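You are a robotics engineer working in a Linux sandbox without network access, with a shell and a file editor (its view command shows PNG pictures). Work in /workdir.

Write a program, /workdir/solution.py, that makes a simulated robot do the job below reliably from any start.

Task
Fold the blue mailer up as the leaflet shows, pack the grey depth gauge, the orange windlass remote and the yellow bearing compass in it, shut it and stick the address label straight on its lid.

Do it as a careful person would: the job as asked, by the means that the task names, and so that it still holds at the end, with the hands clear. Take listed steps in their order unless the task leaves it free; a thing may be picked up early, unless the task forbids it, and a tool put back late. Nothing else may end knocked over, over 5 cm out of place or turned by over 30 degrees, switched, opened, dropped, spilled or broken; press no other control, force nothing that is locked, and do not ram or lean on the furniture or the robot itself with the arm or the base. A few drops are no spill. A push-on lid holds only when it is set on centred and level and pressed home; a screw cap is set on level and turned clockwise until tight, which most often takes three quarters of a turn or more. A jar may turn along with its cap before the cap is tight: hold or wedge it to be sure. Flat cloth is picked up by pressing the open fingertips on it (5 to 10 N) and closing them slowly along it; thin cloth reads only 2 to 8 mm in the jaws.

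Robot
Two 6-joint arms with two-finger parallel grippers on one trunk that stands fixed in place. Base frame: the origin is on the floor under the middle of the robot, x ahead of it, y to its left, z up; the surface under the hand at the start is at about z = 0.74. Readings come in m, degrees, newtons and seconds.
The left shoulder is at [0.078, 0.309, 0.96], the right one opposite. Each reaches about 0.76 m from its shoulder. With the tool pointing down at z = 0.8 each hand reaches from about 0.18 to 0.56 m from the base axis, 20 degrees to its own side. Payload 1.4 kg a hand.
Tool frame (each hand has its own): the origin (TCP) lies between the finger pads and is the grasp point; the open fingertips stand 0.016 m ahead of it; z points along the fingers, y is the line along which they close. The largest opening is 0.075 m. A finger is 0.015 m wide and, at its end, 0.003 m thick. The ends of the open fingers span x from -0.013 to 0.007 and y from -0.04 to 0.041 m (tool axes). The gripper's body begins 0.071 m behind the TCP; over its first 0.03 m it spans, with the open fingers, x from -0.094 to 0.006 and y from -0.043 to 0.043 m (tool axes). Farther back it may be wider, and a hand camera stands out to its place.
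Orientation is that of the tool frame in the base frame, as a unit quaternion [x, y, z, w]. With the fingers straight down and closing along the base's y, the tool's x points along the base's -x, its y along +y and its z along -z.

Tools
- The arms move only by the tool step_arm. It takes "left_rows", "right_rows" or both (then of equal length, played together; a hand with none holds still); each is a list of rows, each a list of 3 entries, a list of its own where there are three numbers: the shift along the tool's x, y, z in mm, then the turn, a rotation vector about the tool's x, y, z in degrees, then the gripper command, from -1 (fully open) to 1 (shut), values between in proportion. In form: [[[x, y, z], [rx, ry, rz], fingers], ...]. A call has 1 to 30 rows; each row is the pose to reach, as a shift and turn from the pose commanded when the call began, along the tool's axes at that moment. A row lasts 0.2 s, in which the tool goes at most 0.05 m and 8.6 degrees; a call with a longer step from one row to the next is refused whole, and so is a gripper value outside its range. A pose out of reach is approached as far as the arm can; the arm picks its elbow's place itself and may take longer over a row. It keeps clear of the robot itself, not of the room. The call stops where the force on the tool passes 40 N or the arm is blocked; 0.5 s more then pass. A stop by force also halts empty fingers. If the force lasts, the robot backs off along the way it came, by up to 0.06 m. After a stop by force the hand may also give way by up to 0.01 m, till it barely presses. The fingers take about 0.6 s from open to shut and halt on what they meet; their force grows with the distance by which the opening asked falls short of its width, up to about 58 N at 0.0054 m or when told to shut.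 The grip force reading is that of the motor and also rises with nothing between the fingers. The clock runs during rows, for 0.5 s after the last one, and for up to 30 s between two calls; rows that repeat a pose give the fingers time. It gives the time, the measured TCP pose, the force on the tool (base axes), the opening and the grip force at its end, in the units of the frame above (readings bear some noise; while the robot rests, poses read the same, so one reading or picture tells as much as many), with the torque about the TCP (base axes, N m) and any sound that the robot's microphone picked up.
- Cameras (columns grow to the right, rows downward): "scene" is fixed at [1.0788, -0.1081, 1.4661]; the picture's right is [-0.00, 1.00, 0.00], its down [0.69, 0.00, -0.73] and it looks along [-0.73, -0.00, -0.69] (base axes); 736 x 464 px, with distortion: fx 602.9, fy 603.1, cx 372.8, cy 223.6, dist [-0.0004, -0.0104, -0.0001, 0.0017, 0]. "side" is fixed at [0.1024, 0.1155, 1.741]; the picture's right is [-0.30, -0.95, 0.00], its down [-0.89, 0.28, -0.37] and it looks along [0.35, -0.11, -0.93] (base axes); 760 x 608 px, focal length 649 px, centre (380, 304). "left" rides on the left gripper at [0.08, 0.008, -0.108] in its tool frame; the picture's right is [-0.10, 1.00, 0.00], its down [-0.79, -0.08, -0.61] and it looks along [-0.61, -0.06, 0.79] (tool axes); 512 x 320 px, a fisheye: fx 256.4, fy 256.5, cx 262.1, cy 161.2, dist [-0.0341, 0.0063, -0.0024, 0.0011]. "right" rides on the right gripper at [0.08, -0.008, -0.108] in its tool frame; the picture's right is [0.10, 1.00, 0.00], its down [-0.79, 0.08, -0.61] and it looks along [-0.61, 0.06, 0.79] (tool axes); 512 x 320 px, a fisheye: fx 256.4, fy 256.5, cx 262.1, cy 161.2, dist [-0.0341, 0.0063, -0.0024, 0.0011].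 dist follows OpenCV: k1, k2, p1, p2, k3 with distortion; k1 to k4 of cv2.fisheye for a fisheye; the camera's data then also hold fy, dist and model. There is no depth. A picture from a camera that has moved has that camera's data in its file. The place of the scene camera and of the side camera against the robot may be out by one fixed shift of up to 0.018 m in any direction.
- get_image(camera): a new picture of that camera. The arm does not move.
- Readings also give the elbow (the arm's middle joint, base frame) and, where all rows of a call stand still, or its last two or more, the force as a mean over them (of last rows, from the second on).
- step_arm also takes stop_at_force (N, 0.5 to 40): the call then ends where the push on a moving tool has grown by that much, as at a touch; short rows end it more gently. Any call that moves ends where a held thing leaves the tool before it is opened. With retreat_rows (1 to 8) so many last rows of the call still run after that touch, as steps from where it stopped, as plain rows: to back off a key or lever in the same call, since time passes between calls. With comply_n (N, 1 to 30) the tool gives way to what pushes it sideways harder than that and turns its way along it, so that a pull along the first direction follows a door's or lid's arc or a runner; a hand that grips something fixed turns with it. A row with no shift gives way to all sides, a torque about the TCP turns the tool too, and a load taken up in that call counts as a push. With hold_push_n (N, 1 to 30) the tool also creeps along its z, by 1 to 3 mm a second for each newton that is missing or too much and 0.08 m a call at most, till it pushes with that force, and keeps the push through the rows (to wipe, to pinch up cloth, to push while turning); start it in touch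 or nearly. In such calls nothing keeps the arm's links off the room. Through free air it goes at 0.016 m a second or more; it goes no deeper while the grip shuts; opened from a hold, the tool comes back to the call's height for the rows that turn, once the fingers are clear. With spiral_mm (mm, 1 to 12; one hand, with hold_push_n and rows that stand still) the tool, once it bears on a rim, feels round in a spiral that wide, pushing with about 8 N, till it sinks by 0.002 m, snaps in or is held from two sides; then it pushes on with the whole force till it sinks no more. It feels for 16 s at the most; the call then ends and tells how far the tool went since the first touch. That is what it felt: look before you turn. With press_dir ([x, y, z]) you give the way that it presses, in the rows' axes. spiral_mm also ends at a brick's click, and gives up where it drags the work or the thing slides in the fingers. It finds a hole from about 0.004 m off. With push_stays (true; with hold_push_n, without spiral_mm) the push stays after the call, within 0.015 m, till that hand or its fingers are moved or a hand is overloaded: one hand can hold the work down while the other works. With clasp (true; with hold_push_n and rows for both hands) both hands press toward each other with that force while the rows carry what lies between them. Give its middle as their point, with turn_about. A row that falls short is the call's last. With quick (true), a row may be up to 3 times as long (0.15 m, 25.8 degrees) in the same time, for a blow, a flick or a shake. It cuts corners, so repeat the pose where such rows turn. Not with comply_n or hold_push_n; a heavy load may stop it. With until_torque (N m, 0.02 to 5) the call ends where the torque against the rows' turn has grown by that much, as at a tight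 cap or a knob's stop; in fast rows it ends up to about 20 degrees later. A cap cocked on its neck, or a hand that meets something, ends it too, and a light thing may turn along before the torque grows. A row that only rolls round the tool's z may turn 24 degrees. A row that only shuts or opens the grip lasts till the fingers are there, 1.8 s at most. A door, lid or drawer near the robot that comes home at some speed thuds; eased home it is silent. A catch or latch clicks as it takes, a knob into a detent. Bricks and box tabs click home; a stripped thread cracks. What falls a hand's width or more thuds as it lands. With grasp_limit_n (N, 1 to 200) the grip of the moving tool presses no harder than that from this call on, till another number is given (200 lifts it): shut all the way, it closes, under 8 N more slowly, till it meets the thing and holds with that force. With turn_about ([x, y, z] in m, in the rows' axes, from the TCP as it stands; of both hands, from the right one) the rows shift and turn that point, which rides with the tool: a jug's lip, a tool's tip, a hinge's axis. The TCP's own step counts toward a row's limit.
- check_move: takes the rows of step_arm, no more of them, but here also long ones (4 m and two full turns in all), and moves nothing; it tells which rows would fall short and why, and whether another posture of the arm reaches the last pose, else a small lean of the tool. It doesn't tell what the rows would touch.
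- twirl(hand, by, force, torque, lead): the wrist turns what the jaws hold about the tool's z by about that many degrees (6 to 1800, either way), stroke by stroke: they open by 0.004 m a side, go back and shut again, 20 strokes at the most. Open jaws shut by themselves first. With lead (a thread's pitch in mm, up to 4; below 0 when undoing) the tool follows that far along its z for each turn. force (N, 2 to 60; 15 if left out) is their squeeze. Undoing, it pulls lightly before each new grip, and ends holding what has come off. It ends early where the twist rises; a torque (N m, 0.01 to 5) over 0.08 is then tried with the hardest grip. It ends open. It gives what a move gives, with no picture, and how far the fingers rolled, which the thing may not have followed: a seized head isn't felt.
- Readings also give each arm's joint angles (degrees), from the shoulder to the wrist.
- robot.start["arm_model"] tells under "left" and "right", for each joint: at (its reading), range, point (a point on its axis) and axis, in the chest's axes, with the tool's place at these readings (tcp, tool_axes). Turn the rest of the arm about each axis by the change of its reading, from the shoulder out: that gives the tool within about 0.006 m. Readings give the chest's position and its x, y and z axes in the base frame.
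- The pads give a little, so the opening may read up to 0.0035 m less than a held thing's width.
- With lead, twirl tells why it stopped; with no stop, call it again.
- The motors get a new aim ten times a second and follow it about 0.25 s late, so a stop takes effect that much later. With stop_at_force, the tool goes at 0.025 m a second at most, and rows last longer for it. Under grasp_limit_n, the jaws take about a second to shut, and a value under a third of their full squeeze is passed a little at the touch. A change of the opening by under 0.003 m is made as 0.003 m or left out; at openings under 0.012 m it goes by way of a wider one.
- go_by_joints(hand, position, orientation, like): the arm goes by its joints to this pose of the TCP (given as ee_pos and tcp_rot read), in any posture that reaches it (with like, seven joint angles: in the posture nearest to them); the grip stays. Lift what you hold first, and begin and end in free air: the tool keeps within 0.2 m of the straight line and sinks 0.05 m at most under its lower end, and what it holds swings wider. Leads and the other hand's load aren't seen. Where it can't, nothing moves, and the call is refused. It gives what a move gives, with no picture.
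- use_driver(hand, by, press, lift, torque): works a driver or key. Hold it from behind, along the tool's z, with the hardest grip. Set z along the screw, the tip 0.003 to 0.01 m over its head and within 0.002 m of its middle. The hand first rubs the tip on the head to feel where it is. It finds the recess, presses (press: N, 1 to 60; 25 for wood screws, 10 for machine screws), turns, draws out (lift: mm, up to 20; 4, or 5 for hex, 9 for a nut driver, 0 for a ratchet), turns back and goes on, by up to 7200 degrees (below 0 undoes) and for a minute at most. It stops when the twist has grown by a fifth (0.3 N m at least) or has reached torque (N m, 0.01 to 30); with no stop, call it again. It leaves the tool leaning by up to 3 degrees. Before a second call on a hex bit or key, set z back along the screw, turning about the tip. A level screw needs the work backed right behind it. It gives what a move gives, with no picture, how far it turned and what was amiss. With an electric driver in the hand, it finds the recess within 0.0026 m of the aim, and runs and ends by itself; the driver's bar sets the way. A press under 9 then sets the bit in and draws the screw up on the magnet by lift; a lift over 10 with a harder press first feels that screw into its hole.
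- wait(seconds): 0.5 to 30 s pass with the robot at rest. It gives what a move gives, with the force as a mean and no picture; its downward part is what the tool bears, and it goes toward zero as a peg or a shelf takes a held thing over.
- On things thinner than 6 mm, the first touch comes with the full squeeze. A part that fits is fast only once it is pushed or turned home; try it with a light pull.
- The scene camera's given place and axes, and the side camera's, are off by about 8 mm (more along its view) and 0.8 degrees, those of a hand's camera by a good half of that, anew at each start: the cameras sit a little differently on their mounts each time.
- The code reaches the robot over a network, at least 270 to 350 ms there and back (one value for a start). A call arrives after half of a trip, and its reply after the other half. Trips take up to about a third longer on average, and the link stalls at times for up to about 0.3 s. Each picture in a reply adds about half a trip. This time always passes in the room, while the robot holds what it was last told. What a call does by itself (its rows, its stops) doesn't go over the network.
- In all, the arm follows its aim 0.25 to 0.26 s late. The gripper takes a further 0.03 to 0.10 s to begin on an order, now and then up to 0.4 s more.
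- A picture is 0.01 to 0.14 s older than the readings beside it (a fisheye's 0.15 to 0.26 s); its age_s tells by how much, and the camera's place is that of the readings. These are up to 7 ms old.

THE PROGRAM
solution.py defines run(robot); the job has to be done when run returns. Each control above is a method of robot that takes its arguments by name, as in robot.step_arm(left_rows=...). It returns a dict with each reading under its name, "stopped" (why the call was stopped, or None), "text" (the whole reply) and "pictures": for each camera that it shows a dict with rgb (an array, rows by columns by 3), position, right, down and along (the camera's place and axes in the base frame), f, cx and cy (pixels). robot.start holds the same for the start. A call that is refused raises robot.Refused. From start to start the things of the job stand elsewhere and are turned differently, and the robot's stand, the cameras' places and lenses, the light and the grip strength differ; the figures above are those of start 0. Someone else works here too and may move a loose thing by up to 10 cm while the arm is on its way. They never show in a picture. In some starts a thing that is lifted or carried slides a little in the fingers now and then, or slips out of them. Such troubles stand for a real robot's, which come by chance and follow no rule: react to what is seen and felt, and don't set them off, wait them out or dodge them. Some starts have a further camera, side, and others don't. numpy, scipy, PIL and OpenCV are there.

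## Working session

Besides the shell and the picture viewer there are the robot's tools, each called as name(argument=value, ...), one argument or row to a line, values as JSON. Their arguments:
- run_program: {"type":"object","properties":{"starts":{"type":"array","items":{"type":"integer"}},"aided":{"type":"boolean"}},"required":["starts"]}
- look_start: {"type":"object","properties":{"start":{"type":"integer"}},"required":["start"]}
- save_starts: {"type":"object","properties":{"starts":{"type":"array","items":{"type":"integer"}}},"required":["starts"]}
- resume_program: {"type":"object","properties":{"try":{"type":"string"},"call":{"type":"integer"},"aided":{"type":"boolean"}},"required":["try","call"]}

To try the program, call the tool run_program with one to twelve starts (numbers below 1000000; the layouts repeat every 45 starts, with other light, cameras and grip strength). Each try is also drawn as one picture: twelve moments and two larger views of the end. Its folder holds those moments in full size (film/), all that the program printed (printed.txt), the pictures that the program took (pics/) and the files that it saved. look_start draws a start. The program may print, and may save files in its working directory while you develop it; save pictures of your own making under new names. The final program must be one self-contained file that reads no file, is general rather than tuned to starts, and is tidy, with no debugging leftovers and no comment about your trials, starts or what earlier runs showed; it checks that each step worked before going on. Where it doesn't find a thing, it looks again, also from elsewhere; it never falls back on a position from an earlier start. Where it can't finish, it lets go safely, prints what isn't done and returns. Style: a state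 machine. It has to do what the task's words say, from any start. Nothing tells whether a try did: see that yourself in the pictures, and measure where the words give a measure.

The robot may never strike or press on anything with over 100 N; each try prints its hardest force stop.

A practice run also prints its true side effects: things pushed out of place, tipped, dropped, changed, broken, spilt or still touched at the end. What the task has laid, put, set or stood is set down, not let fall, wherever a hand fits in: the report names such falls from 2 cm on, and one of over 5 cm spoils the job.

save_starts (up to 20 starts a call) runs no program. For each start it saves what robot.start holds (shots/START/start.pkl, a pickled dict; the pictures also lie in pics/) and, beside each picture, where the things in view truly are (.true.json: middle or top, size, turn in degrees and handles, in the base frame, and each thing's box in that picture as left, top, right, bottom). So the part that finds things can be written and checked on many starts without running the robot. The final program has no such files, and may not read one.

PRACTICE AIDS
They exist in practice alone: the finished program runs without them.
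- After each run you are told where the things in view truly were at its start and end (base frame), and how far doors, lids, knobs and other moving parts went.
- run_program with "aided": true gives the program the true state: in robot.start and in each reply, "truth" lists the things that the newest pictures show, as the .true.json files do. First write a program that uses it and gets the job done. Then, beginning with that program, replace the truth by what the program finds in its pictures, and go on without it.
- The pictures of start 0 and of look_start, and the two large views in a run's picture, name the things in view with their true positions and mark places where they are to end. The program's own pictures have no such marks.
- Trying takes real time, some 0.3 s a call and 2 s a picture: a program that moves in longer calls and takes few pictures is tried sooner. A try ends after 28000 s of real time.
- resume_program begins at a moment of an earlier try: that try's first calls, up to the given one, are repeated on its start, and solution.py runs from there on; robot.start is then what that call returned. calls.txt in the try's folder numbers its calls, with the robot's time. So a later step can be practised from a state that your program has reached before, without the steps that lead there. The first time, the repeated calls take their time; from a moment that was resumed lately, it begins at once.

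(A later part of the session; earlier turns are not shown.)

```bash
cd /workdir/dev; cat p10_base.py p15_body.py p20_model.py
```

```text
import copy
import math
import re

import cv2
import numpy as np
from scipy.optimize import least_squares
from scipy.spatial.transform import Rotation


# ---------------------------------------------------------------- rigid motions
# Most of these also take stacks of vectors, angles or frames.

X, Y, Z = np.eye(3)


def vector(*parts):
    return np.stack(np.broadcast_arrays(*parts), -1).astype(float)


def scaled(v, factor):
    return v * np.asarray(factor, float)[..., None]


def size(v):
    return np.sqrt(np.einsum('...i,...i', v, v))


def unit(v):
    return scaled(v, 1 / np.maximum(size(v), 1e-12))


def cross(a, b):
    a, b = np.asarray(a, float), np.asarray(b, float)
    return a[..., [1, 2, 0]] * b[..., [2, 0, 1]] - a[..., [2, 0, 1]] * b[..., [1, 2, 0]]


def turn(axis, degrees):
    """Rotation matrix about an axis."""
    skew = cross(np.eye(3), unit(axis)[..., None, :])
    angle = np.radians(degrees)[..., None, None]
    return np.eye(3) + np.sin(angle) * skew + (1 - np.cos(angle)) * (skew @ skew)


def frame(rotation=np.eye(3), position=(0, 0, 0)):
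    m = np.zeros(np.broadcast_shapes(np.shape(rotation)[:-2], np.shape(position)[:-1]) + (4, 4))
    m[..., :3, :3], m[..., :3, 3], m[..., 3, 3] = rotation, position, 1
    return m


def shift(x, y, z):
    return frame(position=vector(x, y, z))


def turned(m, v):
    """The vector v, turned as the frame or rotation m is."""
    return (m[..., :3, :3] @ np.asarray(v, float)[..., None])[..., 0]


def carry(m, points):
    """The points, moved by the frame m."""
    return turned(m, points) + m[..., :3, 3]


def inverse(m):
    back = np.swapaxes(m[..., :3, :3], -1, -2)
    return frame(back, -turned(back, m[..., :3, 3]))


def hinge(point, axis, degrees):
    """A turn about the line through a point."""
    r = turn(axis, degrees)
    return frame(r, point - turned(r, point))


def yaw_of(m):
    return np.degrees(np.arctan2(m[..., 1, 0], m[..., 0, 0]))


def rotvec(rotation):
    return Rotation.from_matrix(rotation).as_rotvec()


def small_motion(six):
    """Frame from a shift and a rotation vector."""
    return frame(turn(six[3:6], np.degrees(size(six[3:6]))), six[:3])


def apart(a, b):
    """Distance (m) and angle (degrees) between two frames."""
    cosine = ((a[..., :3, :3] * b[..., :3, :3]).sum((-1, -2)) - 1) / 2
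    return size(a[..., :3, 3] - b[..., :3, 3]), np.degrees(np.arccos(np.clip(cosine, -1, 1)))


def twist(point, axis):
    """Unit turn about a line as (shift of the origin, rotation vector)."""
    return np.concatenate(np.broadcast_arrays(cross(point, axis), axis), -1)


def free_twists(point, metres, degrees):
    """Six twists, one a column: shifts along and turns about the base's axes."""
    shifts = np.eye(3, 6) * np.broadcast_to(metres, 3)[:, None]
    return np.vstack([shifts, scaled(twist(point, np.eye(3)), np.radians(degrees))]).T


def twisted(m, six):
    """The frame m after a small twist."""
    return frame(small_motion(six)[:3, :3] @ m[:3, :3], m[:3, 3] + six[:3] + cross(six[3:], m[:3, 3]))


# ---------------------------------------------------------------- the arms

SIDE = {'left': 1, 'right': -1}
OTHER = {'left': 'right', 'right': 'left'}
UPPER_ARM, FOREARM, WRIST = 0.264, (0.245, 0.06), 0.074
TOOL = frame([[0, 0, 1], [0, 1, 0], [-1, 0, 0]], (0.1663, 0, -0.044))
LINKS = np.array([(0, 0, 0), (0.02, 0, 0), (0, 0, UPPER_ARM), (FOREARM[0], 0, FOREARM[1]), (WRIST, 0, 0), (0, 0, 0)])
JOINT_AXES = np.array([Z, Y, Y, Y, Z, X])
JOINT_LOW = np.array([-148, -88, -88, -88, -88, -118.0])
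JOINT_HIGH = np.array([148, 118, 85, 88, 88, 118.0])
OPEN, TIP, CAMERA = 0.075, 0.0158, (0.08, 0, -0.108)


class Linkage:
    """The joints and links of one arm; stand is how far its shoulder is off its nominal place."""

    def __init__(self, hand, stand=np.eye(4)):
        self.shoulder = shift(0.06, 0.3 * SIDE[hand], 0.96) @ stand

    def frames(self, q):
        """Frames after each joint, and last that of the tool."""
        joints, frames = frame(turn(JOINT_AXES, q), LINKS), [self.shoulder]
        for k in range(6):
            frames.append(frames[-1] @ joints[..., k, :, :])
        return np.stack(frames[1:] + [frames[-1] @ TOOL], -3)

    def tool(self, q):
        return self.frames(q)[..., 6, :, :]

    def solve(self, tool):
        """Joint angles for a tool pose, and how many degrees the arm keeps from being stretched out."""
        wrist = inverse(self.shoulder) @ tool @ inverse(TOOL)
        dx, dy, dz = np.moveaxis(wrist[..., :3, 3], -1, 0)
        yaw = np.arctan2(dy, dx)
        r = turn(Z, -np.degrees(yaw)) @ wrist[..., :3, :3]
        sway = np.arcsin(np.clip(r[..., 1, 0], -1, 1))
        pitch = (np.arctan2(-r[..., 2, 0], r[..., 0, 0]) + math.pi / 2) % (2 * math.pi) - math.pi / 2
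        roll = np.arctan2(-r[..., 1, 2], r[..., 1, 1])
        out, up = np.hypot(dx, dy) - 0.02 - WRIST * np.cos(pitch), dz + WRIST * np.sin(pitch)
        forearm, span = math.hypot(*FOREARM), np.hypot(out, up)
        reach = UPPER_ARM + forearm
        d = np.clip(span, 0.05, reach - 1e-6)
        lift = np.arccos((UPPER_ARM ** 2 + d * d - forearm ** 2) / (2 * UPPER_ARM * d))
        bend = np.arccos((UPPER_ARM ** 2 + forearm ** 2 - d * d) / (2 * UPPER_ARM * forearm))
        shoulder = np.arctan2(out, up) - lift
        elbow = math.pi / 2 - bend + math.atan2(FOREARM[1], FOREARM[0])
        return np.degrees(vector(yaw, shoulder, elbow, pitch - shoulder - elbow, sway, roll)), (reach - span) * 600


def joint_twists(frames):
    """[joint, twist] for the frames of a linkage."""
    return twist(frames[..., :6, :3, 3], turned(frames[..., :6, :, :], JOINT_AXES))


def joint_torques(frames, point, force):
    twists = joint_twists(frames)
    return (twists[..., :3] * force[..., None, :] + twists[..., 3:] * cross(point, force)[..., None, :]).sum(-1)


def joint_margin(q):
    return np.minimum(q - JOINT_LOW, JOINT_HIGH - q).min(-1)


def pose_of(hand, reading):
    return frame(Rotation.from_quat(reading[hand + '_tcp_rot']).as_matrix(), reading[hand + '_ee_pos'])


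def leaning(yaw, about_x=0, about_y=0):
    """The tool's orientation: fingers down, turned about the vertical, then leant about its own x and y."""
    return turn(Z, yaw) @ np.diag([-1.0, 1, -1]) @ turn(X, about_x) @ turn(Y, about_y)


def tool_at(rotation, point, tool_point=(0, 0, TIP)):
    """The tool pose that puts a point of the tool at a place."""
    return frame(rotation, point - turned(rotation, tool_point))


# ---------------------------------------------------------------- the robot's shape, as balls (x, y, z, radius)

def row_of_balls(a, b, radius, count):
    return [(*p, radius) for p in np.linspace(a, b, count)]


def finger_balls():
    """One finger in the tool frame, its inner face at y = 0."""
    balls = []
    for z, half in ((0.014, 0.002), (0.009, 0.0022), (0.002, 0.0026), (-0.007, 0.0032), (-0.018, 0.0045),
                    (-0.03, 0.007), (-0.044, 0.01), (-0.058, 0.012)):
        heel = -0.006 - (0.016 - z) if z > -0.04 else -0.075 if z > -0.05 else -0.094
        balls += row_of_balls((0.007 - half, half, z), (heel + 1.4 * half, half, z), half,
                              2 + int((0.007 - heel) / 0.022))
    return np.array(balls)


FINGER = finger_balls()
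PALM = np.array(
    [(x, y, -0.083, 0.014) for x in (-0.082, -0.056, -0.032, -0.006) for y in (-0.031, 0, 0.031)]
    + row_of_balls((-0.044, 0, -0.105), (-0.044, 0, -0.175), 0.032, 4)
    + [(-0.083, 0, -0.102, 0.018), (0.088, 0, -0.117, 0.022)]
    + row_of_balls((0, 0, -0.125), (0.06, 0, -0.118), 0.01, 4))
SHUT_HAND = np.vstack([FINGER, FINGER * (1, -1, 1, 1), PALM])
JAW = np.r_[np.ones(len(FINGER)), -np.ones(len(FINGER)), np.zeros(len(PALM))]
ARM = ((1, np.array(row_of_balls((0, 0, 0), (0, 0, UPPER_ARM), 0.045, 6))),
       (2, np.array(row_of_balls((0.04, 0, 0.055), (0.21, 0, 0.06), 0.042, 5) + [(0.245, 0, 0.06, 0.048)])),
       (3, np.array([(0.074, 0, 0.06, 0.04), (0.035, 0, 0.05, 0.036)])))
HAND = len(SHUT_HAND)
BASE = np.array([(0.0325, 0, 0.84), (0.1325, 0.43, 0.025)])


def moved_balls(m, balls):
    centres = balls[..., :3] @ np.swapaxes(m[..., :3, :3], -1, -2) + m[..., None, :3, 3]
    return np.concatenate([centres, np.broadcast_to(balls[..., 3:], centres.shape[:-1] + (1,))], -1)


def arm_balls(frames, opening):
    """The hand and the arm in the base frame; the fingers come first."""
    hand = SHUT_HAND + scaled(JAW, opening)[..., None] * (0, 0.5, 0, 0)
    return np.concatenate([moved_balls(frames[..., 6, :, :], hand)]
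                          + [moved_balls(frames[..., k, :, :], balls) for k, balls in ARM], -2)


def ball_gap(a, b):
    """The least gap between two sets of balls."""
    a, b = a.astype(np.float32), np.swapaxes(b, -1, -2).astype(np.float32)
    squares = (a[..., :3] ** 2).sum(-1, keepdims=True) - 2 * a[..., :3] @ b[..., :3, :]
    squares += (b[..., :3, :] ** 2).sum(-2, keepdims=True)
    return ((np.sqrt(abs(squares)) - b[..., 3:, :]).min(-1) - a[..., 3]).min(-1)


def box_gaps(balls, middle, half):
    x, y, z = (abs(balls[..., k] - middle[k]) - half[k] for k in range(3))
    outside = np.sqrt(np.maximum(x, 0) ** 2 + np.maximum(y, 0) ** 2 + np.maximum(z, 0) ** 2)
    return outside + np.minimum(np.maximum(np.maximum(x, y), z), 0) - balls[..., 3]


# ---------------------------------------------------------------- the mailer
# Its own frame lies on the table under the middle of the floor panel: u (x) points to the
# back wall, v (y) to the left. Outlines are in mm, for the flat blank.

TABLE = 0.74
CARD = 0.003


def on_table(spot):
    """The frame at (x, y, yaw) on the table."""
    spot = np.asarray(spot, float)
    return frame(turn(Z, spot[..., 2]), vector(spot[..., 0], spot[..., 1], TABLE))


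def spot_of(place):
    return vector(place[0, 3], place[1, 3], yaw_of(place))


def mirrored(half):
    return list(half) + [(u, -v) for u, v in reversed(half)]


def mailer_panels():
    """name: (parent, point on the crease, crease axis, outline)"""
    tuck = [(248.4, 87.5), (286, 87.5), (294.4, 85.8), (301.6, 81), (306.3, 74), (308, 65.5)]
    panels = {
        'floor': (None, (0, 0), Z, mirrored([(-61.5, 103.3), (61.5, 103.3)])),
        'front': ('floor', (-61.5, 0), Y, mirrored([(-128.3, 100), (-61.5, 100)])),
        'back': ('floor', (61.5, 0), -Y, mirrored([(61.5, 100), (128.5, 100)])),
        'lid': ('back', (128.5, 0), -Y, mirrored([(128.5, 92), (248.4, 92)])),
        'tuck': ('lid', (248.4, 0), -Y, mirrored(tuck)),
    }
    ear = [(65, 100), (65, 155), (67.5, 157.5), (111, 157.5), (124, 133), (126.3, 100)]
    wing = [(130, 92), (133.5, 105), (144, 121), (161, 136.5), (182, 150.5), (221, 150.5), (241, 92)]
    for name, s in SIDE.items():
        for part, parent, crease, outline in (
                ('front ear', 'front', 100, [(-u, v) for u, v in ear]),
                ('back ear', 'back', 100, ear),
                ('outer', 'floor', 103.3, [(-63, 103.3), (-63, 170.3), (63, 170.3), (63, 103.3)]),
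                ('top', name + ' outer', 170.3, [(-59, 170.3), (-59, 177.1), (59, 177.1), (59, 170.3)]),
                ('inner', name + ' top', 177.1, [(-58.5, 177.1), (-56.5, 242.5), (56.5, 242.5), (58.5, 177.1)]),
                ('wing', 'lid', 92, wing)):
            panels[name + ' ' + part] = (parent, (0, s * crease), s * X, [(u, s * v) for u, v in outline])
    result = {}
    for name, (parent, point, axis, outline) in panels.items():
        outline = np.array(outline, float) / 1000
        if cv2.contourArea(outline.astype(np.float32), oriented=True) < 0:
            outline = outline[::-1]
        result[name] = (parent, np.array([point[0] / 1000, point[1] / 1000, CARD / 2]), axis, outline)
    return result


PANELS = mailer_panels()
NAMES = list(PANELS)
CREASE_POINTS, CREASE_AXES = (np.array([panel[k] for panel in PANELS.values()]) for k in (1, 2))


class Mailer:
    """Where the mailer lies, how far each crease is folded (degrees) and with what share of its full moment it resists."""

    def __init__(self, place, folds=()):
        self.place = place
        self.folds = {name: 0.0 for name in NAMES[1:]} | dict(folds)
        self.efforts = dict.fromkeys(self.folds, 0.0)

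    def folded(self, folds):
        return Mailer(self.place, self.folds | folds)

    def at(self, place):
        return Mailer(place, self.folds)

    def frames(self):
        """For each panel the frame that takes it from the flat blank to where it is."""
        frames = [self.place]
        for name, own in zip(NAMES[1:], hinge(CREASE_POINTS[1:], CREASE_AXES[1:], list(self.folds.values()))):
            frames.append(frames[NAMES.index(PANELS[name][0])] @ own)
        return np.array(frames)

    def panel(self, name):
        return self.frames()[NAMES.index(name)]
```

```bash
cd /workdir/dev; cat p25_view.py p30_fit.py
```

```text
# ---------------------------------------------------------------- pictures

COLOURS = {'wood': (0.27, -0.3), 'green': (-0.31, -0.13), 'blue': (-0.4, 0.35), 'teal': (-0.7, 0.12),
           'orange': (0.66, -0.76), 'yellow': (0.17, -1.1), 'grey': (-0.03, -0.02)}
SHADES = list(COLOURS) + ['dark', 'white', 'unseen']


class View:
    """A picture, its lens and the place of its camera."""

    def __init__(self, picture):
        self.rgb = np.asarray(picture['rgb'])
        self.size = np.array(self.rgb.shape[1::-1])
        self.focal = np.array([picture['f'], picture.get('fy') or picture['f']], float)
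        self.centre = np.array([picture['cx'], picture['cy']], float)
        self.fisheye = picture.get('model') == 'fisheye'
        self.dist = np.zeros(5) if picture.get('dist') is None else np.array(picture['dist'], float)
        u, _, vt = np.linalg.svd(np.array([picture['right'], picture['down'], picture['along']], float).T)
        self.pose = frame(u @ vt, picture['position'])
        self.slack = np.zeros((6, 0))
        self.robot = np.zeros((0, 4))
        self.mask = np.zeros(self.rgb.shape[:2], np.uint8)
        self.smooth = cv2.GaussianBlur(self.rgb.astype(np.float32), (0, 0), 0.7)
        red, green, blue = np.moveaxis(self.smooth, 2, 0)
        self.blueness = (blue - red) / (blue + red + 20)
        self.light = np.log(red + green + blue + 30)
        self.shades = None

    @property
    def eye(self):
        return self.pose[:3, 3]

    def lens(self, local):
        """Pixels of points that are given in the camera's own frame."""
        x, y, z = np.moveaxis(local, -1, 0)
        k = self.dist
        if self.fisheye:
            r = np.hypot(x, y) + 1e-12
            t = np.minimum(np.arctan2(r, z), 1.6)
            s = t * (1 + t ** 2 * (k[0] + t ** 2 * (k[1] + t ** 2 * (k[2] + t ** 2 * k[3])))) / r
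            x, y = x * s, y * s
        else:
            x, y = x / np.maximum(z, 0.01), y / np.maximum(z, 0.01)
            r2 = np.minimum(x * x + y * y, 1.0)
            s = 1 + r2 * (k[0] + r2 * (k[1] + r2 * k[4]))
            x, y = (x * s + 2 * k[2] * x * y + k[3] * (r2 + 2 * x * x),
                    y * s + 2 * k[3] * x * y + k[2] * (r2 + 2 * y * y))
        return np.stack([x, y], -1) * self.focal + self.centre

    def project(self, points):
        return self.lens((np.asarray(points, float) - self.eye) @ self.pose[:3, :3])

    def shows(self, pixels, margin=3):
        inside = ((pixels > margin) & (pixels < self.size - 1 - margin)).all(-1)
        x, y = np.moveaxis(np.clip(pixels, 0, self.size - 1).round().astype(int), -1, 0)
        return inside & (self.mask[y, x] == 0)

    def sample(self, image, pixels):
        pixels = pixels.astype(np.float32)
        return cv2.remap(image, pixels[..., 0], pixels[..., 1], cv2.INTER_LINEAR, borderMode=cv2.BORDER_REPLICATE)

    def hidden(self, points):
        """Whether the robot's arms or base stand between the camera and these points."""
        rays = points - self.eye
        length = np.linalg.norm(rays, axis=1)
        rays = rays / length[:, None]
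        balls = self.robot[:, :3] - self.eye
        along = rays @ balls.T
        miss = (balls ** 2).sum(1) - along ** 2
        blocked = ((miss < self.robot[:, 3] ** 2) & (along > 0) & (along < length[:, None])).any(1)
        ends = (np.array([BASE[0] - BASE[1], BASE[0] + BASE[1]]) - self.eye)[:, None] / (rays + 1e-12)
        enter, leave = ends.min(0).max(1), ends.max(0).min(1)
        return blocked | ((enter < leave) & (enter > 0) & (enter < length))

    def classify(self):
        """For each pixel the index of its shade; COLOURS holds the logarithms of red and of blue over green."""
        tint = np.log((self.smooth[..., ::2] + 8) / (self.smooth[..., 1:2] + 8))
        shades = np.argmin([size(tint - colour) for colour in COLOURS.values()], 0)
        grey, level = shades == SHADES.index('grey'), self.smooth.mean(2)
        shades[grey & (level < 125)], shades[grey & (level > 180)] = SHADES.index('dark'), SHADES.index('white')
        unseen, local = self.mask.copy(), (self.robot[:, :3] - self.eye) @ self.pose[:3, :3]
        for centre, radius in zip(local, self.robot[:, 3]):
            if centre[2] > radius:
                cv2.circle(unseen, self.lens(centre).round().astype(int), int(self.focal[0] * radius / size(centre)), 1, -1)
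        return np.where(unseen, SHADES.index('unseen'), shades)

    def evidence(self, own, other):
        """For each pixel: 1 where it has one of the own shades, -1 where it has one of the other ones, else 0."""
        if self.shades is None:
            self.shades = self.classify()
        return np.array([-1 if shade in other else shade in own for shade in SHADES], np.float32)[self.shades]

    def from_above(self, image, height, xs, ys):
        """The image as it lies on a level plane; 0 where the view does not show the plane."""
        grid = vector(xs[:, None], ys, height)
        pixels = self.project(grid)
        return self.sample(image, pixels) * (self.shows(pixels) & ((grid - self.eye) @ self.pose[:3, 2] > 0.02))


# ---------------------------------------------------------------- the mailer in pictures

def outline_samples(step=0.004):
    """Points on the panels' outlines: panel, place, outward normal, and whether the edge is a cut one."""
    polygons = [p[3].astype(np.float32) for p in PANELS.values()]
    rows = []
    for index, polygon in enumerate(polygons):
        for a, b in zip(polygon, np.roll(polygon, -1, 0)):
            length = float(np.linalg.norm(b - a))
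            normal = np.array([b[1] - a[1], a[0] - b[0]]) / length
            count = max(1, int(length / step))
            for t in (np.arange(count) + 0.5) / count:
                u, v = a + t * (b - a)
                notch, tab = abs(v) < 0.012 and u < -0.12, abs(v) > 0.24 and 0.02 < abs(u) < 0.045
                beside = tuple(float(c) for c in (u, v) + normal * 0.0005)
                cut = all(cv2.pointPolygonTest(p, beside, False) < 0 for p in polygons)
                far = tuple(float(c) for c in (u, v) + normal * 0.005)
                slit = cut and any(cv2.pointPolygonTest(p, far, False) >= 0 for p in polygons)
                if not notch and not tab:
                    rows.append((index, u, v, *normal, cut, slit))
    rows = np.array(rows)
    return rows[:, 0].astype(int), rows[:, 1:3], rows[:, 3:5], rows[:, 5] > 0, rows[:, 6] > 0


def carried_by():
    """[i, j]: whether panel i moves when the crease of panel j is folded."""
    table = np.zeros((len(NAMES), len(NAMES)), bool)
    for i, name in enumerate(NAMES):
        while name is not None:
            table[i, NAMES.index(name)] = True
            name = PANELS[name][0]
    return table


def outline_bounds():
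    """For each panel the half planes (nx, ny, offset) that bound it."""
    bounds = np.zeros((len(NAMES), max(len(p[3]) for p in PANELS.values()), 3))
    for index, (_, _, _, outline) in enumerate(PANELS.values()):
        hull = cv2.convexHull(outline.astype(np.float32))[:, 0].astype(float)
        for k, (a, b) in enumerate(zip(hull, np.roll(hull, -1, 0))):
            normal = unit((b[1] - a[1], a[0] - b[0]))
            bounds[index, k] = *normal, normal @ a
    return bounds


SAMPLE_PANEL, SAMPLE_PLACE, SAMPLE_NORMAL, SAMPLE_CUT, SAMPLE_SLIT = outline_samples()
CARRIED, BOUNDS = carried_by(), outline_bounds()


def first_hits(frames, eye, points):
    """Where the rays through these points first meet a panel: the share of the way (inf for none), the panel."""
    rotation, origin = frames[:, :3, :3], frames[:, :3, 3]
    start = np.einsum('pi,pij->pj', eye - origin, rotation)
    rays = (points - eye) @ rotation
    with np.errstate(divide='ignore', invalid='ignore'):
        share = (CARD / 2 - start[:, None, 2]) / rays[..., 2]
        place = start[:, None, :2] + share[..., None] * rays[..., :2]
        inside = (place @ BOUNDS[..., :2].transpose(0, 2, 1) <= BOUNDS[:, None, :, 2] + 1e-9).all(2)
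    share = np.where(inside & (share > 0), share, np.inf)
    return share.min(0), share.argmin(0)


def visible_edges(view, frames):
    """Edge samples that the view should show: index, place, outward direction, and whether card lies behind."""
    m = frames[SAMPLE_PANEL]
    middle = np.einsum('nij,nj->ni', m[:, :3, :2], SAMPLE_PLACE) + m[:, :3, 2] * CARD / 2 + m[:, :3, 3]
    normal = np.einsum('nij,nj->ni', m[:, :3, :2], SAMPLE_NORMAL)
    face = m[:, :3, 2]
    distance = np.linalg.norm(middle - view.eye, axis=1)
    out = np.cross(np.cross(face, normal), middle - view.eye)
    out *= (np.sign((out * normal).sum(1) + 1e-12) / np.linalg.norm(out, axis=1))[:, None]
    facing = (face * (view.eye - middle)).sum(1) / distance
    corner = middle + scaled(face, np.sign(np.where(SAMPLE_CUT, facing, (face * out).sum(1))) * CARD / 2)
    pixel = (distance / view.focal[0])[:, None]
    beyond, other = first_hits(frames, view.eye, corner + out * 3.5 * pixel)
    before = first_hits(frames, view.eye, middle - normal * 0.001)[0]
    clear = 1 - 0.004 / distance
    backed = np.isfinite(beyond)
    beside = np.where(SAMPLE_SLIT[:, None], normal * 0.005, out * 0.0007)
    slit = ~backed & np.isfinite(first_hits(frames, view.eye, middle + beside)[0])
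    askew = abs((frames[other, :3, 2] * face).sum(1)) < 0.85
    keep = (~slit & (distance > 0.06) & (abs(facing) * 0.05 > 7 * pixel[:, 0]) & (before > clear) & (beyond > clear) & view.shows(view.project(corner), 5)
            & (~backed | (SAMPLE_CUT & askew & (beyond > 1 + 0.006 / distance))))
    index = np.flatnonzero(keep)
    index = index[~view.hidden(corner[index])]
    return index, corner[index], out[index], backed[index]


def find_edges(view, pixels, normals, reach, backed):
    """For each line across an edge: how far out the picture shows the edge (nan where it does not)."""
    spacing = np.maximum(reach / 16, 0.4)[:, None]
    steps = np.arange(-24, 25) * spacing
    lines = pixels[:, None] + steps[..., None] * normals[:, None]
    blue, light = view.sample(view.blueness, lines), view.sample(view.light, lines)
    steps, inner, outer = steps[:, 7:-7], blue[:, :-14], blue[:, 14:]
    fall = (blue[:, 5:-9] - blue[:, 9:-5]) * ((inner > 0.12) & (outer < 0.6 * inner - 0.08))
    shade = abs(light[:, 5:-9] - light[:, 9:-5]) * ((inner > 0.12) & (outer > 0.12))
    strength = np.where(backed[:, None], shade, fall) * (abs(steps) <= reach[:, None] + spacing)
    strength *= view.shows(lines[:, 7:-7])
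    best = np.clip((strength * (1 - 0.4 * (steps / reach[:, None]) ** 2)).argmax(1), 1, steps.shape[1] - 2)
    rows = np.arange(len(best))
    a, b, c = strength[rows, best - 1], strength[rows, best], strength[rows, best + 1]
    offset = steps[rows, best] + spacing[:, 0] * np.clip(0.5 * (a - c) / (a - 2 * b + c - 1e-9), -1, 1)
    return np.where((b > 0.06) & (b >= a) & (b >= c), offset, np.nan)


class Fit:
    """Moves the mailer, its folds and the cameras, each within its doubt, till the edges match the pictures."""

    def __init__(self, mailer, views, place_doubt, fold_doubt, rounds=9):
        self.start, self.views, self.place_doubt = mailer, [copy.copy(view) for view in views], place_doubt
        self.fold_doubt = np.array([fold_doubt.get(name, 0.0) for name in NAMES[1:]])
        self.start_poses = [view.pose for view in views]
        self.bounds = np.cumsum([0, place_doubt.shape[1], len(self.fold_doubt)] + [v.slack.shape[1] for v in views])
        self.x = np.zeros(self.bounds[-1])
        self.mailer = mailer
        for k in range(rounds):
            self.improve(3 * 0.6 ** k if k < rounds - 2 else 0)

    def part(self, k):
        return slice(self.bounds[k], self.bounds[k + 1])

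    def measure(self, k, frames, width):
        """Rows of the linear problem for one view."""
        view = self.views[k]
        index, points, out, backed = visible_edges(view, frames)
        if not len(index):
            return np.zeros((0, len(self.x))), *np.zeros((4, 0))
        pixels = view.project(points)
        slope = np.stack([view.project(points + a * 1e-5) - pixels for a in (X, Y, Z)], 2) * 1e5
        along = np.einsum('nij,nj->ni', slope, np.cross(out, points - view.eye))
        normals = along[:, ::-1] * (1, -1) / np.linalg.norm(along, axis=1)[:, None]
        normals *= np.sign(np.einsum('ni,nij,nj->n', normals, slope, out))[:, None]
        pull = np.einsum('ni,nij->nj', normals, slope)
        lever = np.c_[pull, np.cross(points, pull)]
        creases = twist(carry(frames, CREASE_POINTS), turned(frames, CREASE_AXES))
        rows = np.zeros((len(index), len(self.x)))
        rows[:, self.part(0)] = lever @ self.place_doubt
        rows[:, self.part(1)] = (lever @ creases.T * CARRIED[SAMPLE_PANEL[index]])[:, 1:] * np.radians(self.fold_doubt)
        rows[:, self.part(2 + k)] = -lever @ view.slack
        reach = np.clip(width * np.linalg.norm(rows, axis=1), 2.5, 45)
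        noise = np.hypot(0.4, 0.0005 * np.linalg.norm(pull, axis=1)) * np.where(backed, 1.7, 1)
        return rows, find_edges(view, pixels, normals, reach, backed), np.maximum(noise, reach / 5), index, backed

    def improve(self, width):
        frames = self.mailer.frames()
        parts = [self.measure(k, frames, width) for k in range(len(self.views))]
        rows, offsets, noise, index, backed = (np.concatenate(column) for column in zip(*parts))
        found = np.isfinite(offsets)
        rows, offsets, noise = rows[found], offsets[found], noise[found]
        step = np.zeros(len(self.x))
        for scale in (3, 2, 1.5, 1.2, 1):
            weight = 0.25 / noise ** 2 / (1 + ((offsets - rows @ step) / (scale * noise)) ** 2)
            self.information = (rows.T * weight) @ rows
            step = np.linalg.solve(self.information + np.eye(len(step)), (rows.T * weight) @ offsets - self.x)
        self.x += step
        self.spread = np.sqrt(np.diag(np.linalg.inv(self.information + np.eye(len(step)))))
        matched = np.zeros(len(found), bool)
        matched[found] = abs(offsets - rows @ step) < 2 * noise
        self.panel, self.matched, self.backed = SAMPLE_PANEL[index.astype(int)], matched, backed > 0
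        folds = np.array(list(self.start.folds.values())) + self.x[self.part(1)] * self.fold_doubt
        self.mailer = Mailer(twisted(self.start.place, self.place_doubt @ self.x[self.part(0)]), zip(NAMES[1:], folds))
        for k, view in enumerate(self.views):
            view.pose = twisted(self.start_poses[k], view.slack @ self.x[self.part(2 + k)])

    @property
    def quality(self):
        """The share of the expected outline that the pictures show where it should be."""
        return self.matched[~self.backed].sum() / max(30, (~self.backed).sum())

    @property
    def score(self):
        return (np.where(self.matched, 1, -1) * np.where(self.backed, 0.5, 1)).sum()

    def shows(self, name):
        """Whether the pictures pin down the angle of a crease."""
        k = NAMES.index(name)
        own = self.matched[CARRIED[self.panel, k]]
        return own.sum() >= max(12, 0.55 * len(own)) and self.spread[self.part(1)][k - 1] * self.fold_doubt[k - 1] < 1.4


def insight(view, frames, name):
    """How much a view would tell of the angle of a crease."""
    k = NAMES.index(name)
    index, points, out, backed = visible_edges(view, frames)
    own = CARRIED[SAMPLE_PANEL[index], k]
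    motion = cross(turned(frames[k], CREASE_AXES[k]), points - carry(frames[k], CREASE_POINTS[k]))
    rates = np.minimum(abs((motion * out).sum(1)) / size(points - view.eye), 0.15)
    return (rates ** 2 * np.where(backed, 0.25, 1))[own].sum() * min(1.0, (~own & ~backed).sum() / 100)


def panel_loops():
    """The panels' outlines with their long sides cut up, for lenses that bend them: panel and place of each point."""
    rows = [(index, *(a + t * (b - a)), CARD / 2) for index, (_, _, _, outline) in enumerate(PANELS.values())
            for a, b in zip(outline, np.roll(outline, -1, 0)) for t in np.arange(0, 1, 1 / math.ceil(size(b - a) / 0.05))]
    rows = np.array(rows)
    return rows[:, 0].astype(int), rows[:, 1:]


LOOP_PANEL, LOOP_PLACE = panel_loops()


def coverage(views, mailers):
    """For each of the mailers: by how much its silhouettes in the views cover more blue than other colours."""
    points = np.array([carry(mailer.frames()[LOOP_PANEL], LOOP_PLACE) for mailer in mailers])
    scores, cuts = np.zeros(len(mailers)), np.flatnonzero(np.diff(LOOP_PANEL)) + 1
    for view in views:
        evidence = cv2.resize(view.evidence(['blue'], ['wood', 'green', 'grey', 'dark', 'white']), None, fx=1 / 3, fy=1 / 3,
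                              interpolation=cv2.INTER_AREA)
        area = (3 * max(size(points.mean((0, 1)) - view.eye), 0.2) / view.focal[0]) ** 2
        for k, pixels in enumerate(np.clip((view.project(points) - 1) / 3, -3000, 3000)):
            mask = np.zeros(evidence.shape, np.uint8)
            for loop in np.split((8 * pixels).astype(np.int32), cuts):
                cv2.fillPoly(mask, [loop], 1, shift=3)
            scores[k] += area * evidence[mask > 0].sum()
    return scores


def seek(views, mailer, metres, degrees, ranges, random):
    """The mailer, moved so far at the most and with folds within their ranges, that best covers the blue."""
    def guess(x, y, yaw, *folds):
        return Mailer(mailer.place @ frame(turn(Z, yaw), (x, y, 0)), mailer.folds | dict(zip(ranges, folds)))

    bounds = [(-metres, metres)] * 2 + [(-degrees, degrees)] + list(ranges.values())
    best = optimise(lambda tries: coverage(views, [guess(*row) for row in tries]), *zip(*bounds), random, 90, 9)[0]
    return guess(*best)
```

```bash
cd /workdir/dev; cat p40_arm.py p42_room.py
```

```text
# ---------------------------------------------------------------- moving the arms

STIFFNESS = np.radians([80, 80, 80, 10, 10, 10.0])
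FRICTION = np.array([0.16, 0.38, 0.25, 0.24, 0.26, 0.22])
SLACK = np.array([0.15, 0.15, 0.2, 0.25, 0.2, 0.25])
SAG = np.array([0, 0.05, 0.08, 0.45, 0.28, 0])
LINK_MASSES = np.array([0, 1.2, 0.98, 0.47, 0.36, 0.6])
LINK_CENTRES = np.array([(0, 0, 0), (0, 0, 0.13), (0.12, 0, 0.05), (0.06, 0, 0.05), (0.03, 0, 0), (0.08, 0, 0)])


class Setback(Exception):
    """A step did not go as it should."""


def gravity_torque(frames):
    borne = np.triu(np.ones((6, 6))) * LINK_MASSES
    centres = borne @ carry(frames[..., :6, :, :], LINK_CENTRES)
    twists = joint_twists(frames)
    return -9.81 * (twists[..., 2] * borne.sum(1) + (twists[..., 3:] * cross(centres, Z)).sum(-1))


class Step:
    """A true pose of the tool with its opening, and the force that the point `at` is to exert there.

    `card` is the mailer as it will then be, `touch` names the panels that the fingers may touch, and `told` is the
    opening asked for where it differs from the one expected. A step that is `loose` does not move with the mailer.
    """

    loose = False

    def __init__(self, pose, opening, force=(0, 0, 0), at=None, card=None, touch=(), told=None, moment=(0, 0, 0)):
        self.pose, self.opening, self.force, self.moment = pose, opening, np.asarray(force, float), np.asarray(moment, float)
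        self.at = carry(pose, (0, 0, TIP)) if at is None else at
        self.card, self.touch, self.told = card, touch, opening if told is None else told

    def boosted(self, factor):
        return Step(self.pose, self.opening, self.force * factor, self.at, self.card, self.touch, self.told, self.moment)

    def moved(self, m):
        m = np.eye(4) if self.loose else m
        return Step(m @ self.pose, self.opening, turned(m, self.force), carry(m, self.at), self.card, self.touch, self.told,
                    turned(m, self.moment))

    def yielding(self, frames):
        """How far each joint's aim has to lie beyond its place for the force."""
        return (joint_torques(frames, self.at, self.force) + (joint_twists(frames)[..., 3:] * self.moment[..., None, :]).sum(-1)) / STIFFNESS


class Arm:
    """One arm: what it was last told, and how its readings relate to where it truly is."""

    def __init__(self, hand, reading):
        self.hand = hand
        self.nominal, self.true = Linkage(hand), Linkage(hand)
        self.read(reading)
        self.aim, self.grip = self.reading.copy(), self.opening
        self.errors = np.array([np.zeros(6), SAG])
        self.mount = np.eye(4)
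        self.seen, self.trim, self.heading, self.load, self.bias = np.zeros((5, 6))
        self.goal, self.step, self.adrift = self.reading.copy(), None, False

    def read(self, reading):
        self.reading = self.nominal.solve(pose_of(self.hand, reading))[0]
        self.opening = reading[self.hand + '_opening']
        self.squeeze = reading[self.hand + '_grasp_force']
        self.force = np.array(reading[self.hand + '_ft_force'])

    def error(self, q):
        """How far the joints truly are from these readings: by a fixed amount, and by the weight on each."""
        return self.errors[0] + self.errors[1] * gravity_torque(self.nominal.frames(q)) + self.seen

    def joints_at(self, q):
        return q + self.error(q)

    def reading_at(self, joints):
        return joints - self.error(joints - self.errors[0])

    @property
    def joints(self):
        return self.joints_at(self.reading)

    @property
    def pose(self):
        return self.true.tool(self.joints)

    @property
    def meant(self):
        """The true pose that the arm was last sent to."""
        return self.true.tool(self.joints_at(self.goal))

    def row(self, goal, load, opening):
        """The aim that brings the joints to goal against their friction and a load."""
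        self.heading = np.where(abs(goal - self.goal) > 0.02, np.sign(goal - self.goal), self.heading)
        self.goal, self.load = goal, load
        return np.clip(goal + load + self.trim + FRICTION * self.heading, JOINT_LOW + 0.3, JOINT_HIGH - 0.3), opening

    def resync(self):
        self.aim, self.goal = self.reading.copy(), self.reading.copy()
        self.heading, self.load = np.zeros((2, 6))
        self.adrift = True


class Motion:
    """Plays steps on the robot and keeps both arms' state."""

    def __init__(self, robot):
        self.robot, self.reply, self.clicks = robot, robot.start, 0
        self.arms = {hand: Arm(hand, robot.start) for hand in SIDE}

    def order(self, tool, **arguments):
        try:
            self.reply = reply = getattr(self.robot, tool)(**arguments)
        except self.robot.Refused as refusal:
            for arm in self.arms.values():
                arm.resync()
            raise Setback(f'a move was refused: {refusal}')
        self.clicks += sum(line.count('click') for line in reply['text'].splitlines() if line.startswith('heard'))
        for arm in self.arms.values():
            arm.read(reply)

    def wait(self, seconds):
        self.order('wait', seconds=seconds)

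    def anchor(self, hand):
        """In free air: tells the robot outright where the arm is to be, so that both count their moves from there."""
        arm = self.arms[hand]
        arm.resync()
        pose = arm.nominal.tool(arm.aim)
        self.order('go_by_joints', hand=hand, position=pose[:3, 3].tolist(), like=self.reply[hand + '_joint angles'],
                   orientation=Rotation.from_matrix(pose[:3, :3]).as_quat().tolist())
        arm.trim, arm.adrift = np.zeros(6), False

    def rows_for(self, paths, speed, rate):
        """The rows for each hand, and for each row the number of the step that it leads to."""
        rows, numbers, shares = {hand: [] for hand in paths}, [], np.linspace(0, 1, 5)[:, None]
        for k in range(max(len(path) for path in paths.values())):
            legs, count = {}, 1
            for hand, path in paths.items():
                arm, step = self.arms[hand], path[min(k, len(path) - 1)]
                joints = arm.true.solve(step.pose)[0]
                goal, load = arm.reading_at(joints), step.yielding(arm.true.frames(joints))
                arm.bias = arm.bias * load.any()
                load = load + arm.bias
                legs[hand] = (arm.goal, goal, arm.load, load, step.told)
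                for extra, most, most_turn in ((0, speed, rate), (1, 0.035, 6.5)):
                    poses = arm.nominal.tool((arm.goal + extra * arm.load) * (1 - shares) + (goal + extra * load) * shares)
                    way, angle = 4 * np.max(apart(poses[:-1], poses[1:]), axis=1)
                    count = max(count, math.ceil(max(way / most, angle / most_turn) - 0.01))
            for hand, (a, b, load_a, load_b, opening) in legs.items():
                for t in np.arange(1, count + 1) / count:
                    rows[hand].append(self.arms[hand].row(a + t * (b - a), load_a + t * (load_b - load_a), opening))
            numbers += [k] * count
        return rows, numbers

    def play(self, paths, speed=0.03, rate=6.5, slips=0, **options):
        """Goes through the steps of one or both hands.

        speed (m) and rate (degrees) are the most for one row; slips is how often a hold may be lost on the way.
        """
        rows, numbers = self.rows_for(paths, speed, rate)
        for k in range(0, len(numbers), 30):
            call = {}
            for hand, aims in rows.items():
                arm = self.arms[hand]
                back = inverse(arm.nominal.tool(arm.aim))
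                moves = [(back @ arm.nominal.tool(q), opening) for q, opening in aims[k:k + 30]]
                call[hand + '_rows'] = [[(m[:3, 3] * 1000).tolist(), np.degrees(rotvec(m[:3, :3])).tolist(),
                                         float(np.clip(1 - 2 * opening / OPEN, -1, 1))] for m, opening in moves]
                arm.aim, arm.grip = aims[k:k + 30][-1]
            self.order('step_arm', **call, **options)
            if self.reply['stopped'] or 'out of reach' in self.reply['text']:
                holds = {hand: [arm.step] for hand, arm in self.arms.items() if hand not in paths and arm.load.any()}
                for hand in SIDE if self.reply['stopped'] else paths:
                    self.arms[hand].resync()
                slip = re.search(r'row (\d+).*left the tool', self.reply['stopped'] or '')
                if slip and slips:
                    rest = {hand: path[min(numbers[k + int(slip[1]) - 1], len(path) - 1):] for hand, path in paths.items()}
                    return self.play(rest | holds, speed, rate, slips - 1, **options)
                raise Setback(self.reply['stopped'] or 'the arm fell short of a pose')
        for hand, path in paths.items():
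            self.arms[hand].step = path[-1]

    def move(self, hand, steps, **options):
        self.play({hand: steps if isinstance(steps, list) else [steps]}, **options)

    def bear(self, hand, steps, boost=1.0, **options):
        """Goes through steps that push on something, with as much more or less force as it takes to keep up."""
        arm = self.arms[hand]
        for step in steps:
            self.move(hand, step.boosted(boost), **options)
            if size(step.force) > 0.5:
                torques = joint_torques(arm.true.frames(arm.joints), step.at, step.force)
                lack = torques @ (arm.goal - arm.reading) / (torques @ (torques / STIFFNESS))
                boost = float(np.clip(boost + 0.5 * lack, 0.3, 2.2))
        return boost

    def follow(self, paths, within=0.0015, **options):
        """Goes through the steps one by one, and makes up for what the first hand lags behind them."""
        arm = self.arms[next(iter(paths))]
        for steps in zip(*paths.values()):
            for attempt in range(3):
                self.play({name: [step] for name, step in zip(paths, steps)}, **options)
                if size(carry(arm.pose, (0, 0, TIP)) - carry(arm.meant, (0, 0, TIP))) < within:
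                    break
                arm.bias = np.clip(arm.bias + 0.7 * (arm.goal - arm.reading), -3, 3)

    def settle(self, hands, within=0.0012):
        """In free air: takes up what the joints still lack of their goal."""
        for attempt in range(3):
            paths = {}
            for hand in hands:
                arm = self.arms[hand]
                pose, (way, angle) = arm.meant, apart(arm.pose, arm.meant)
                lack = arm.goal - arm.reading
                if abs(lack).max() > 4:
                    arm.resync()
                    paths[hand] = [Step(pose, arm.grip)]
                elif way > within or angle > 0.6:
                    arm.trim = np.clip(arm.trim + 0.8 * lack, -2, 2)
                    arm.goal = np.where(abs(lack) > 0.08, arm.reading, arm.goal)
                    paths[hand] = [Step(pose, arm.grip)]
            if not paths:
                return
            self.play(paths)


# ---------------------------------------------------------------- keeping clear
# Margins are scaled so that 0 is a touch or a limit and 1 is comfortable.

BERTH = np.r_[np.clip(0.25 * (TIP - SHUT_HAND[:, 2]), 0.004, 0.012), np.full(sum(len(b) for _, b in ARM), 0.015)]
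FINGERS, FINGERTIPS = np.flatnonzero(JAW), np.flatnonzero(SHUT_HAND[:, 2] > 0.005)
FAR = 0.03


def nearby(columns, corners):
    """The indices of the balls, given as rows of x, y, z and radius, that may be near the hull of the corners."""
    low, high = corners.min(0) - FAR, corners.max(0) + FAR
    near = np.flatnonzero(columns[2] - columns[3] < high[2])
    for k in (1, 0):
        near = near[abs(columns[k, near] - (low[k] + high[k]) / 2) - columns[3, near] < (high[k] - low[k]) / 2]
    return near


def clearance(balls, others):
    """The least gap between each of a stack of sets of balls and one other set."""
    if others.ndim > 2:
        return ball_gap(balls, others)
    columns = balls.reshape(-1, 4).T.astype(np.float32, order='C')
    gaps = np.full(columns.shape[1], 2 * FAR)
    for radius in np.unique(others[:, 3]):
        centres = others[others[:, 3] == radius, :3].astype(np.float32)
        near = nearby(columns, np.vstack([centres - radius, centres + radius]))
        own = columns.take(near, 1)
        squares = (np.c_[-2 * centres, (centres ** 2).sum(1)] @ np.vstack([own[:3], np.ones_like(own[0])])).min(0)
        gaps[near] = np.minimum(gaps[near], np.sqrt(abs(squares + (own[:3] ** 2).sum(0))) - radius - own[3])
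    return gaps.reshape(balls.shape[:-1]).min(-1)


def card_gaps(balls, frames, spared=()):
    """For each ball the gap to the nearest panel; the panels that are spared do not count for the fingers."""
    columns, corners = balls.reshape(-1, 4).T.copy(), carry(frames[LOOP_PANEL], LOOP_PLACE)
    gaps, index = np.full(columns.shape[1], FAR), nearby(columns, corners)
    columns, finger = columns.take(index, 1), index % balls.shape[-2] < len(FINGERS)
    for k, (name, m, bounds) in enumerate(zip(NAMES, frames, BOUNDS)):
        near = nearby(columns, corners[LOOP_PANEL == k])
        near = near[~finger[near]] if name in spared else near
        local = m[:3, :3].T @ (columns[:3].take(near, 1) - m[:3, 3:])
        beside, above = (bounds[:, :2] @ local[:2] - bounds[:, 2:]).max(0), abs(local[2] - CARD / 2) - CARD / 2
        gap = np.hypot(np.maximum(beside, 0), np.maximum(above, 0)) - columns[3, near]
        gaps[index[near]] = np.minimum(gaps[index[near]], gap)
    return gaps.reshape(balls.shape[:-1])


class Posture:
    """An arm at some true joint angles: where it is, and where the robot's own guard takes it to be."""

    def __init__(self, arm, joints, opening, load=0, held=None):
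        aim = arm.reading_at(joints) + load
        frames = arm.true.frames(joints)
        self.margin = (joint_margin(aim) - 1.5) / 10
        self.balls, self.told = arm_balls(frames, opening), arm_balls(arm.nominal.frames(aim), opening)
        self.held = None if held is None else moved_balls(frames[..., 6, :, :], held)

    def margin_to(self, other):
        gap = np.minimum(clearance(self.balls, other.balls) - 0.002, clearance(self.told, other.told) - 0.007)
        if self.held is not None:
            gap = np.minimum(gap, clearance(self.held, other.balls))
        return gap / 0.015


class Room:
    """What the arms must keep clear of: the table, the robot itself, and boxes around the things on the table."""

    def __init__(self):
        self.boxes = {}

    def add(self, name, place, half):
        corners = np.array([(x, y, z) for x in (-1, 1) for y in (-1, 1) for z in (-1, 1)]) * half
        self.boxes[name] = (inverse(place), np.array(half), carry(place, corners))

    def remove(self, *names):
        for name in names:
            self.boxes.pop(name, None)

    def gaps(self, balls):
        """For each ball the gap to the nearest box."""
        flat = balls.reshape(-1, 4)
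        columns, gaps = flat.T.copy(), np.minimum(box_gaps(flat, *BASE), FAR)
        for back, half, corners in self.boxes.values():
            near = nearby(columns, corners)
            gaps[near] = np.minimum(gaps[near], box_gaps(moved_balls(back, flat[near]), (0, 0, 0), half))
        return gaps.reshape(balls.shape[:-1])

    def margins(self, posture, card, other, touch=(), moved=np.eye(4)):
        """[..., 6]: margins to the joints' ends, the robot, the other arm, the things, the table and the (moved) card."""
        balls, told = posture.balls, posture.told[..., :HAND, :]
        own = np.minimum(box_gaps(told, *BASE).min(-1), ball_gap(told, posture.told[..., HAND:HAND + 6, :])) - 0.007
        things, table = self.gaps(balls) - 0.002, balls[..., 2] - balls[..., 3] - TABLE
        panels = card_gaps(moved_balls(inverse(moved), balls), card, touch)
        if touch:
            table[..., FINGERTIPS] = panels[..., FINGERTIPS] = 1
        things, table, panels = ((gaps / BERTH).min(-1) for gaps in (things, table, panels))
        if posture.held is not None:
            held = posture.held
            things = np.minimum(things, self.gaps(held).min(-1) / 0.012)
            table = np.minimum(table, (held[..., 2] - held[..., 3] - TABLE).min(-1) / 0.012)
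            panels = np.minimum(panels, card_gaps(held, card).min(-1) / 0.012)
        return vector(posture.margin, own / 0.012, 2 if other is None else posture.margin_to(other), things, table, panels)

    def route(self, arm, end, opening, card, other, held=None):
        """True joint angles to go through from where the arm is to end, or None."""
        def margin(joints):
            return self.margins(Posture(arm, joints, opening, held=held), card, other)[..., 1:].min(-1)

        ends = np.array([arm.joints_at(arm.goal), end])
        end_poses, end_margins = arm.true.tool(ends), margin(ends) - 0.15

        def clear(a, b):
            joints = np.linspace(a, b, int(abs(b - a).sum() / 2.5) + 3)
            way, angle = apart(arm.true.tool(joints)[:, None], end_poses)
            return (margin(joints) > np.minimum((end_margins + 12 * way + 0.01 * angle).min(1), 1.3)).all()

        if clear(*ends):
            return [end]
        random = np.random.default_rng(0)
        trees = [[[ends[0]]], [[end]]]
        for attempt in range(400):
            own, facing = trees[attempt % 2], trees[1 - attempt % 2]
            branch = own[int(random.random() ** 2 * len(own))]
            pose = arm.true.tool(branch[-1])
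            way = unit(random.normal(size=3) * min(1.0, attempt / 20) + Z - pose[:3, 2]) * random.uniform(0.03, 0.2)
            joints, stretch = arm.true.solve(shift(*way) @ pose)
            if len(branch) > 1:
                joints[3:] += random.random() ** 2 * (facing[0][0] - joints)[3:]
            joints = np.clip(joints, JOINT_LOW + 10, JOINT_HIGH - 10)
            if stretch < 3 or not clear(branch[-1], joints):
                continue
            own.append(branch + [joints])
            for far in sorted(facing, key=lambda b: abs(b[-1] - joints).sum())[:3]:
                if clear(joints, far[-1]):
                    path = own[-1] + far[::-1]
                    return (path[::-1] if attempt % 2 else path)[1:]
        return None


def optimise(rate, low, high, random, count=240, rounds=5):
    """The best of many tries within the bounds; rate gives the score of each row of a stack of them."""
    low, high = np.array(low, float), np.array(high, float)
    tries = random.uniform(low, high, (2 * count, len(low)))
    scores = rate(tries)
    for k in range(rounds):
        best = np.argsort(-scores)[:max(4, 30 >> k)]
        noise = random.normal(size=(count, len(low))) * (high - low) * 0.16 * 0.65 ** k
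        new = np.clip(tries[random.choice(best, count)] + noise * (random.random(noise.shape) < 0.7), low, high)
        tries, scores = np.vstack([tries[best], new]), np.r_[scores[best], rate(new)]
    return tries[scores.argmax()], scores.max()
```

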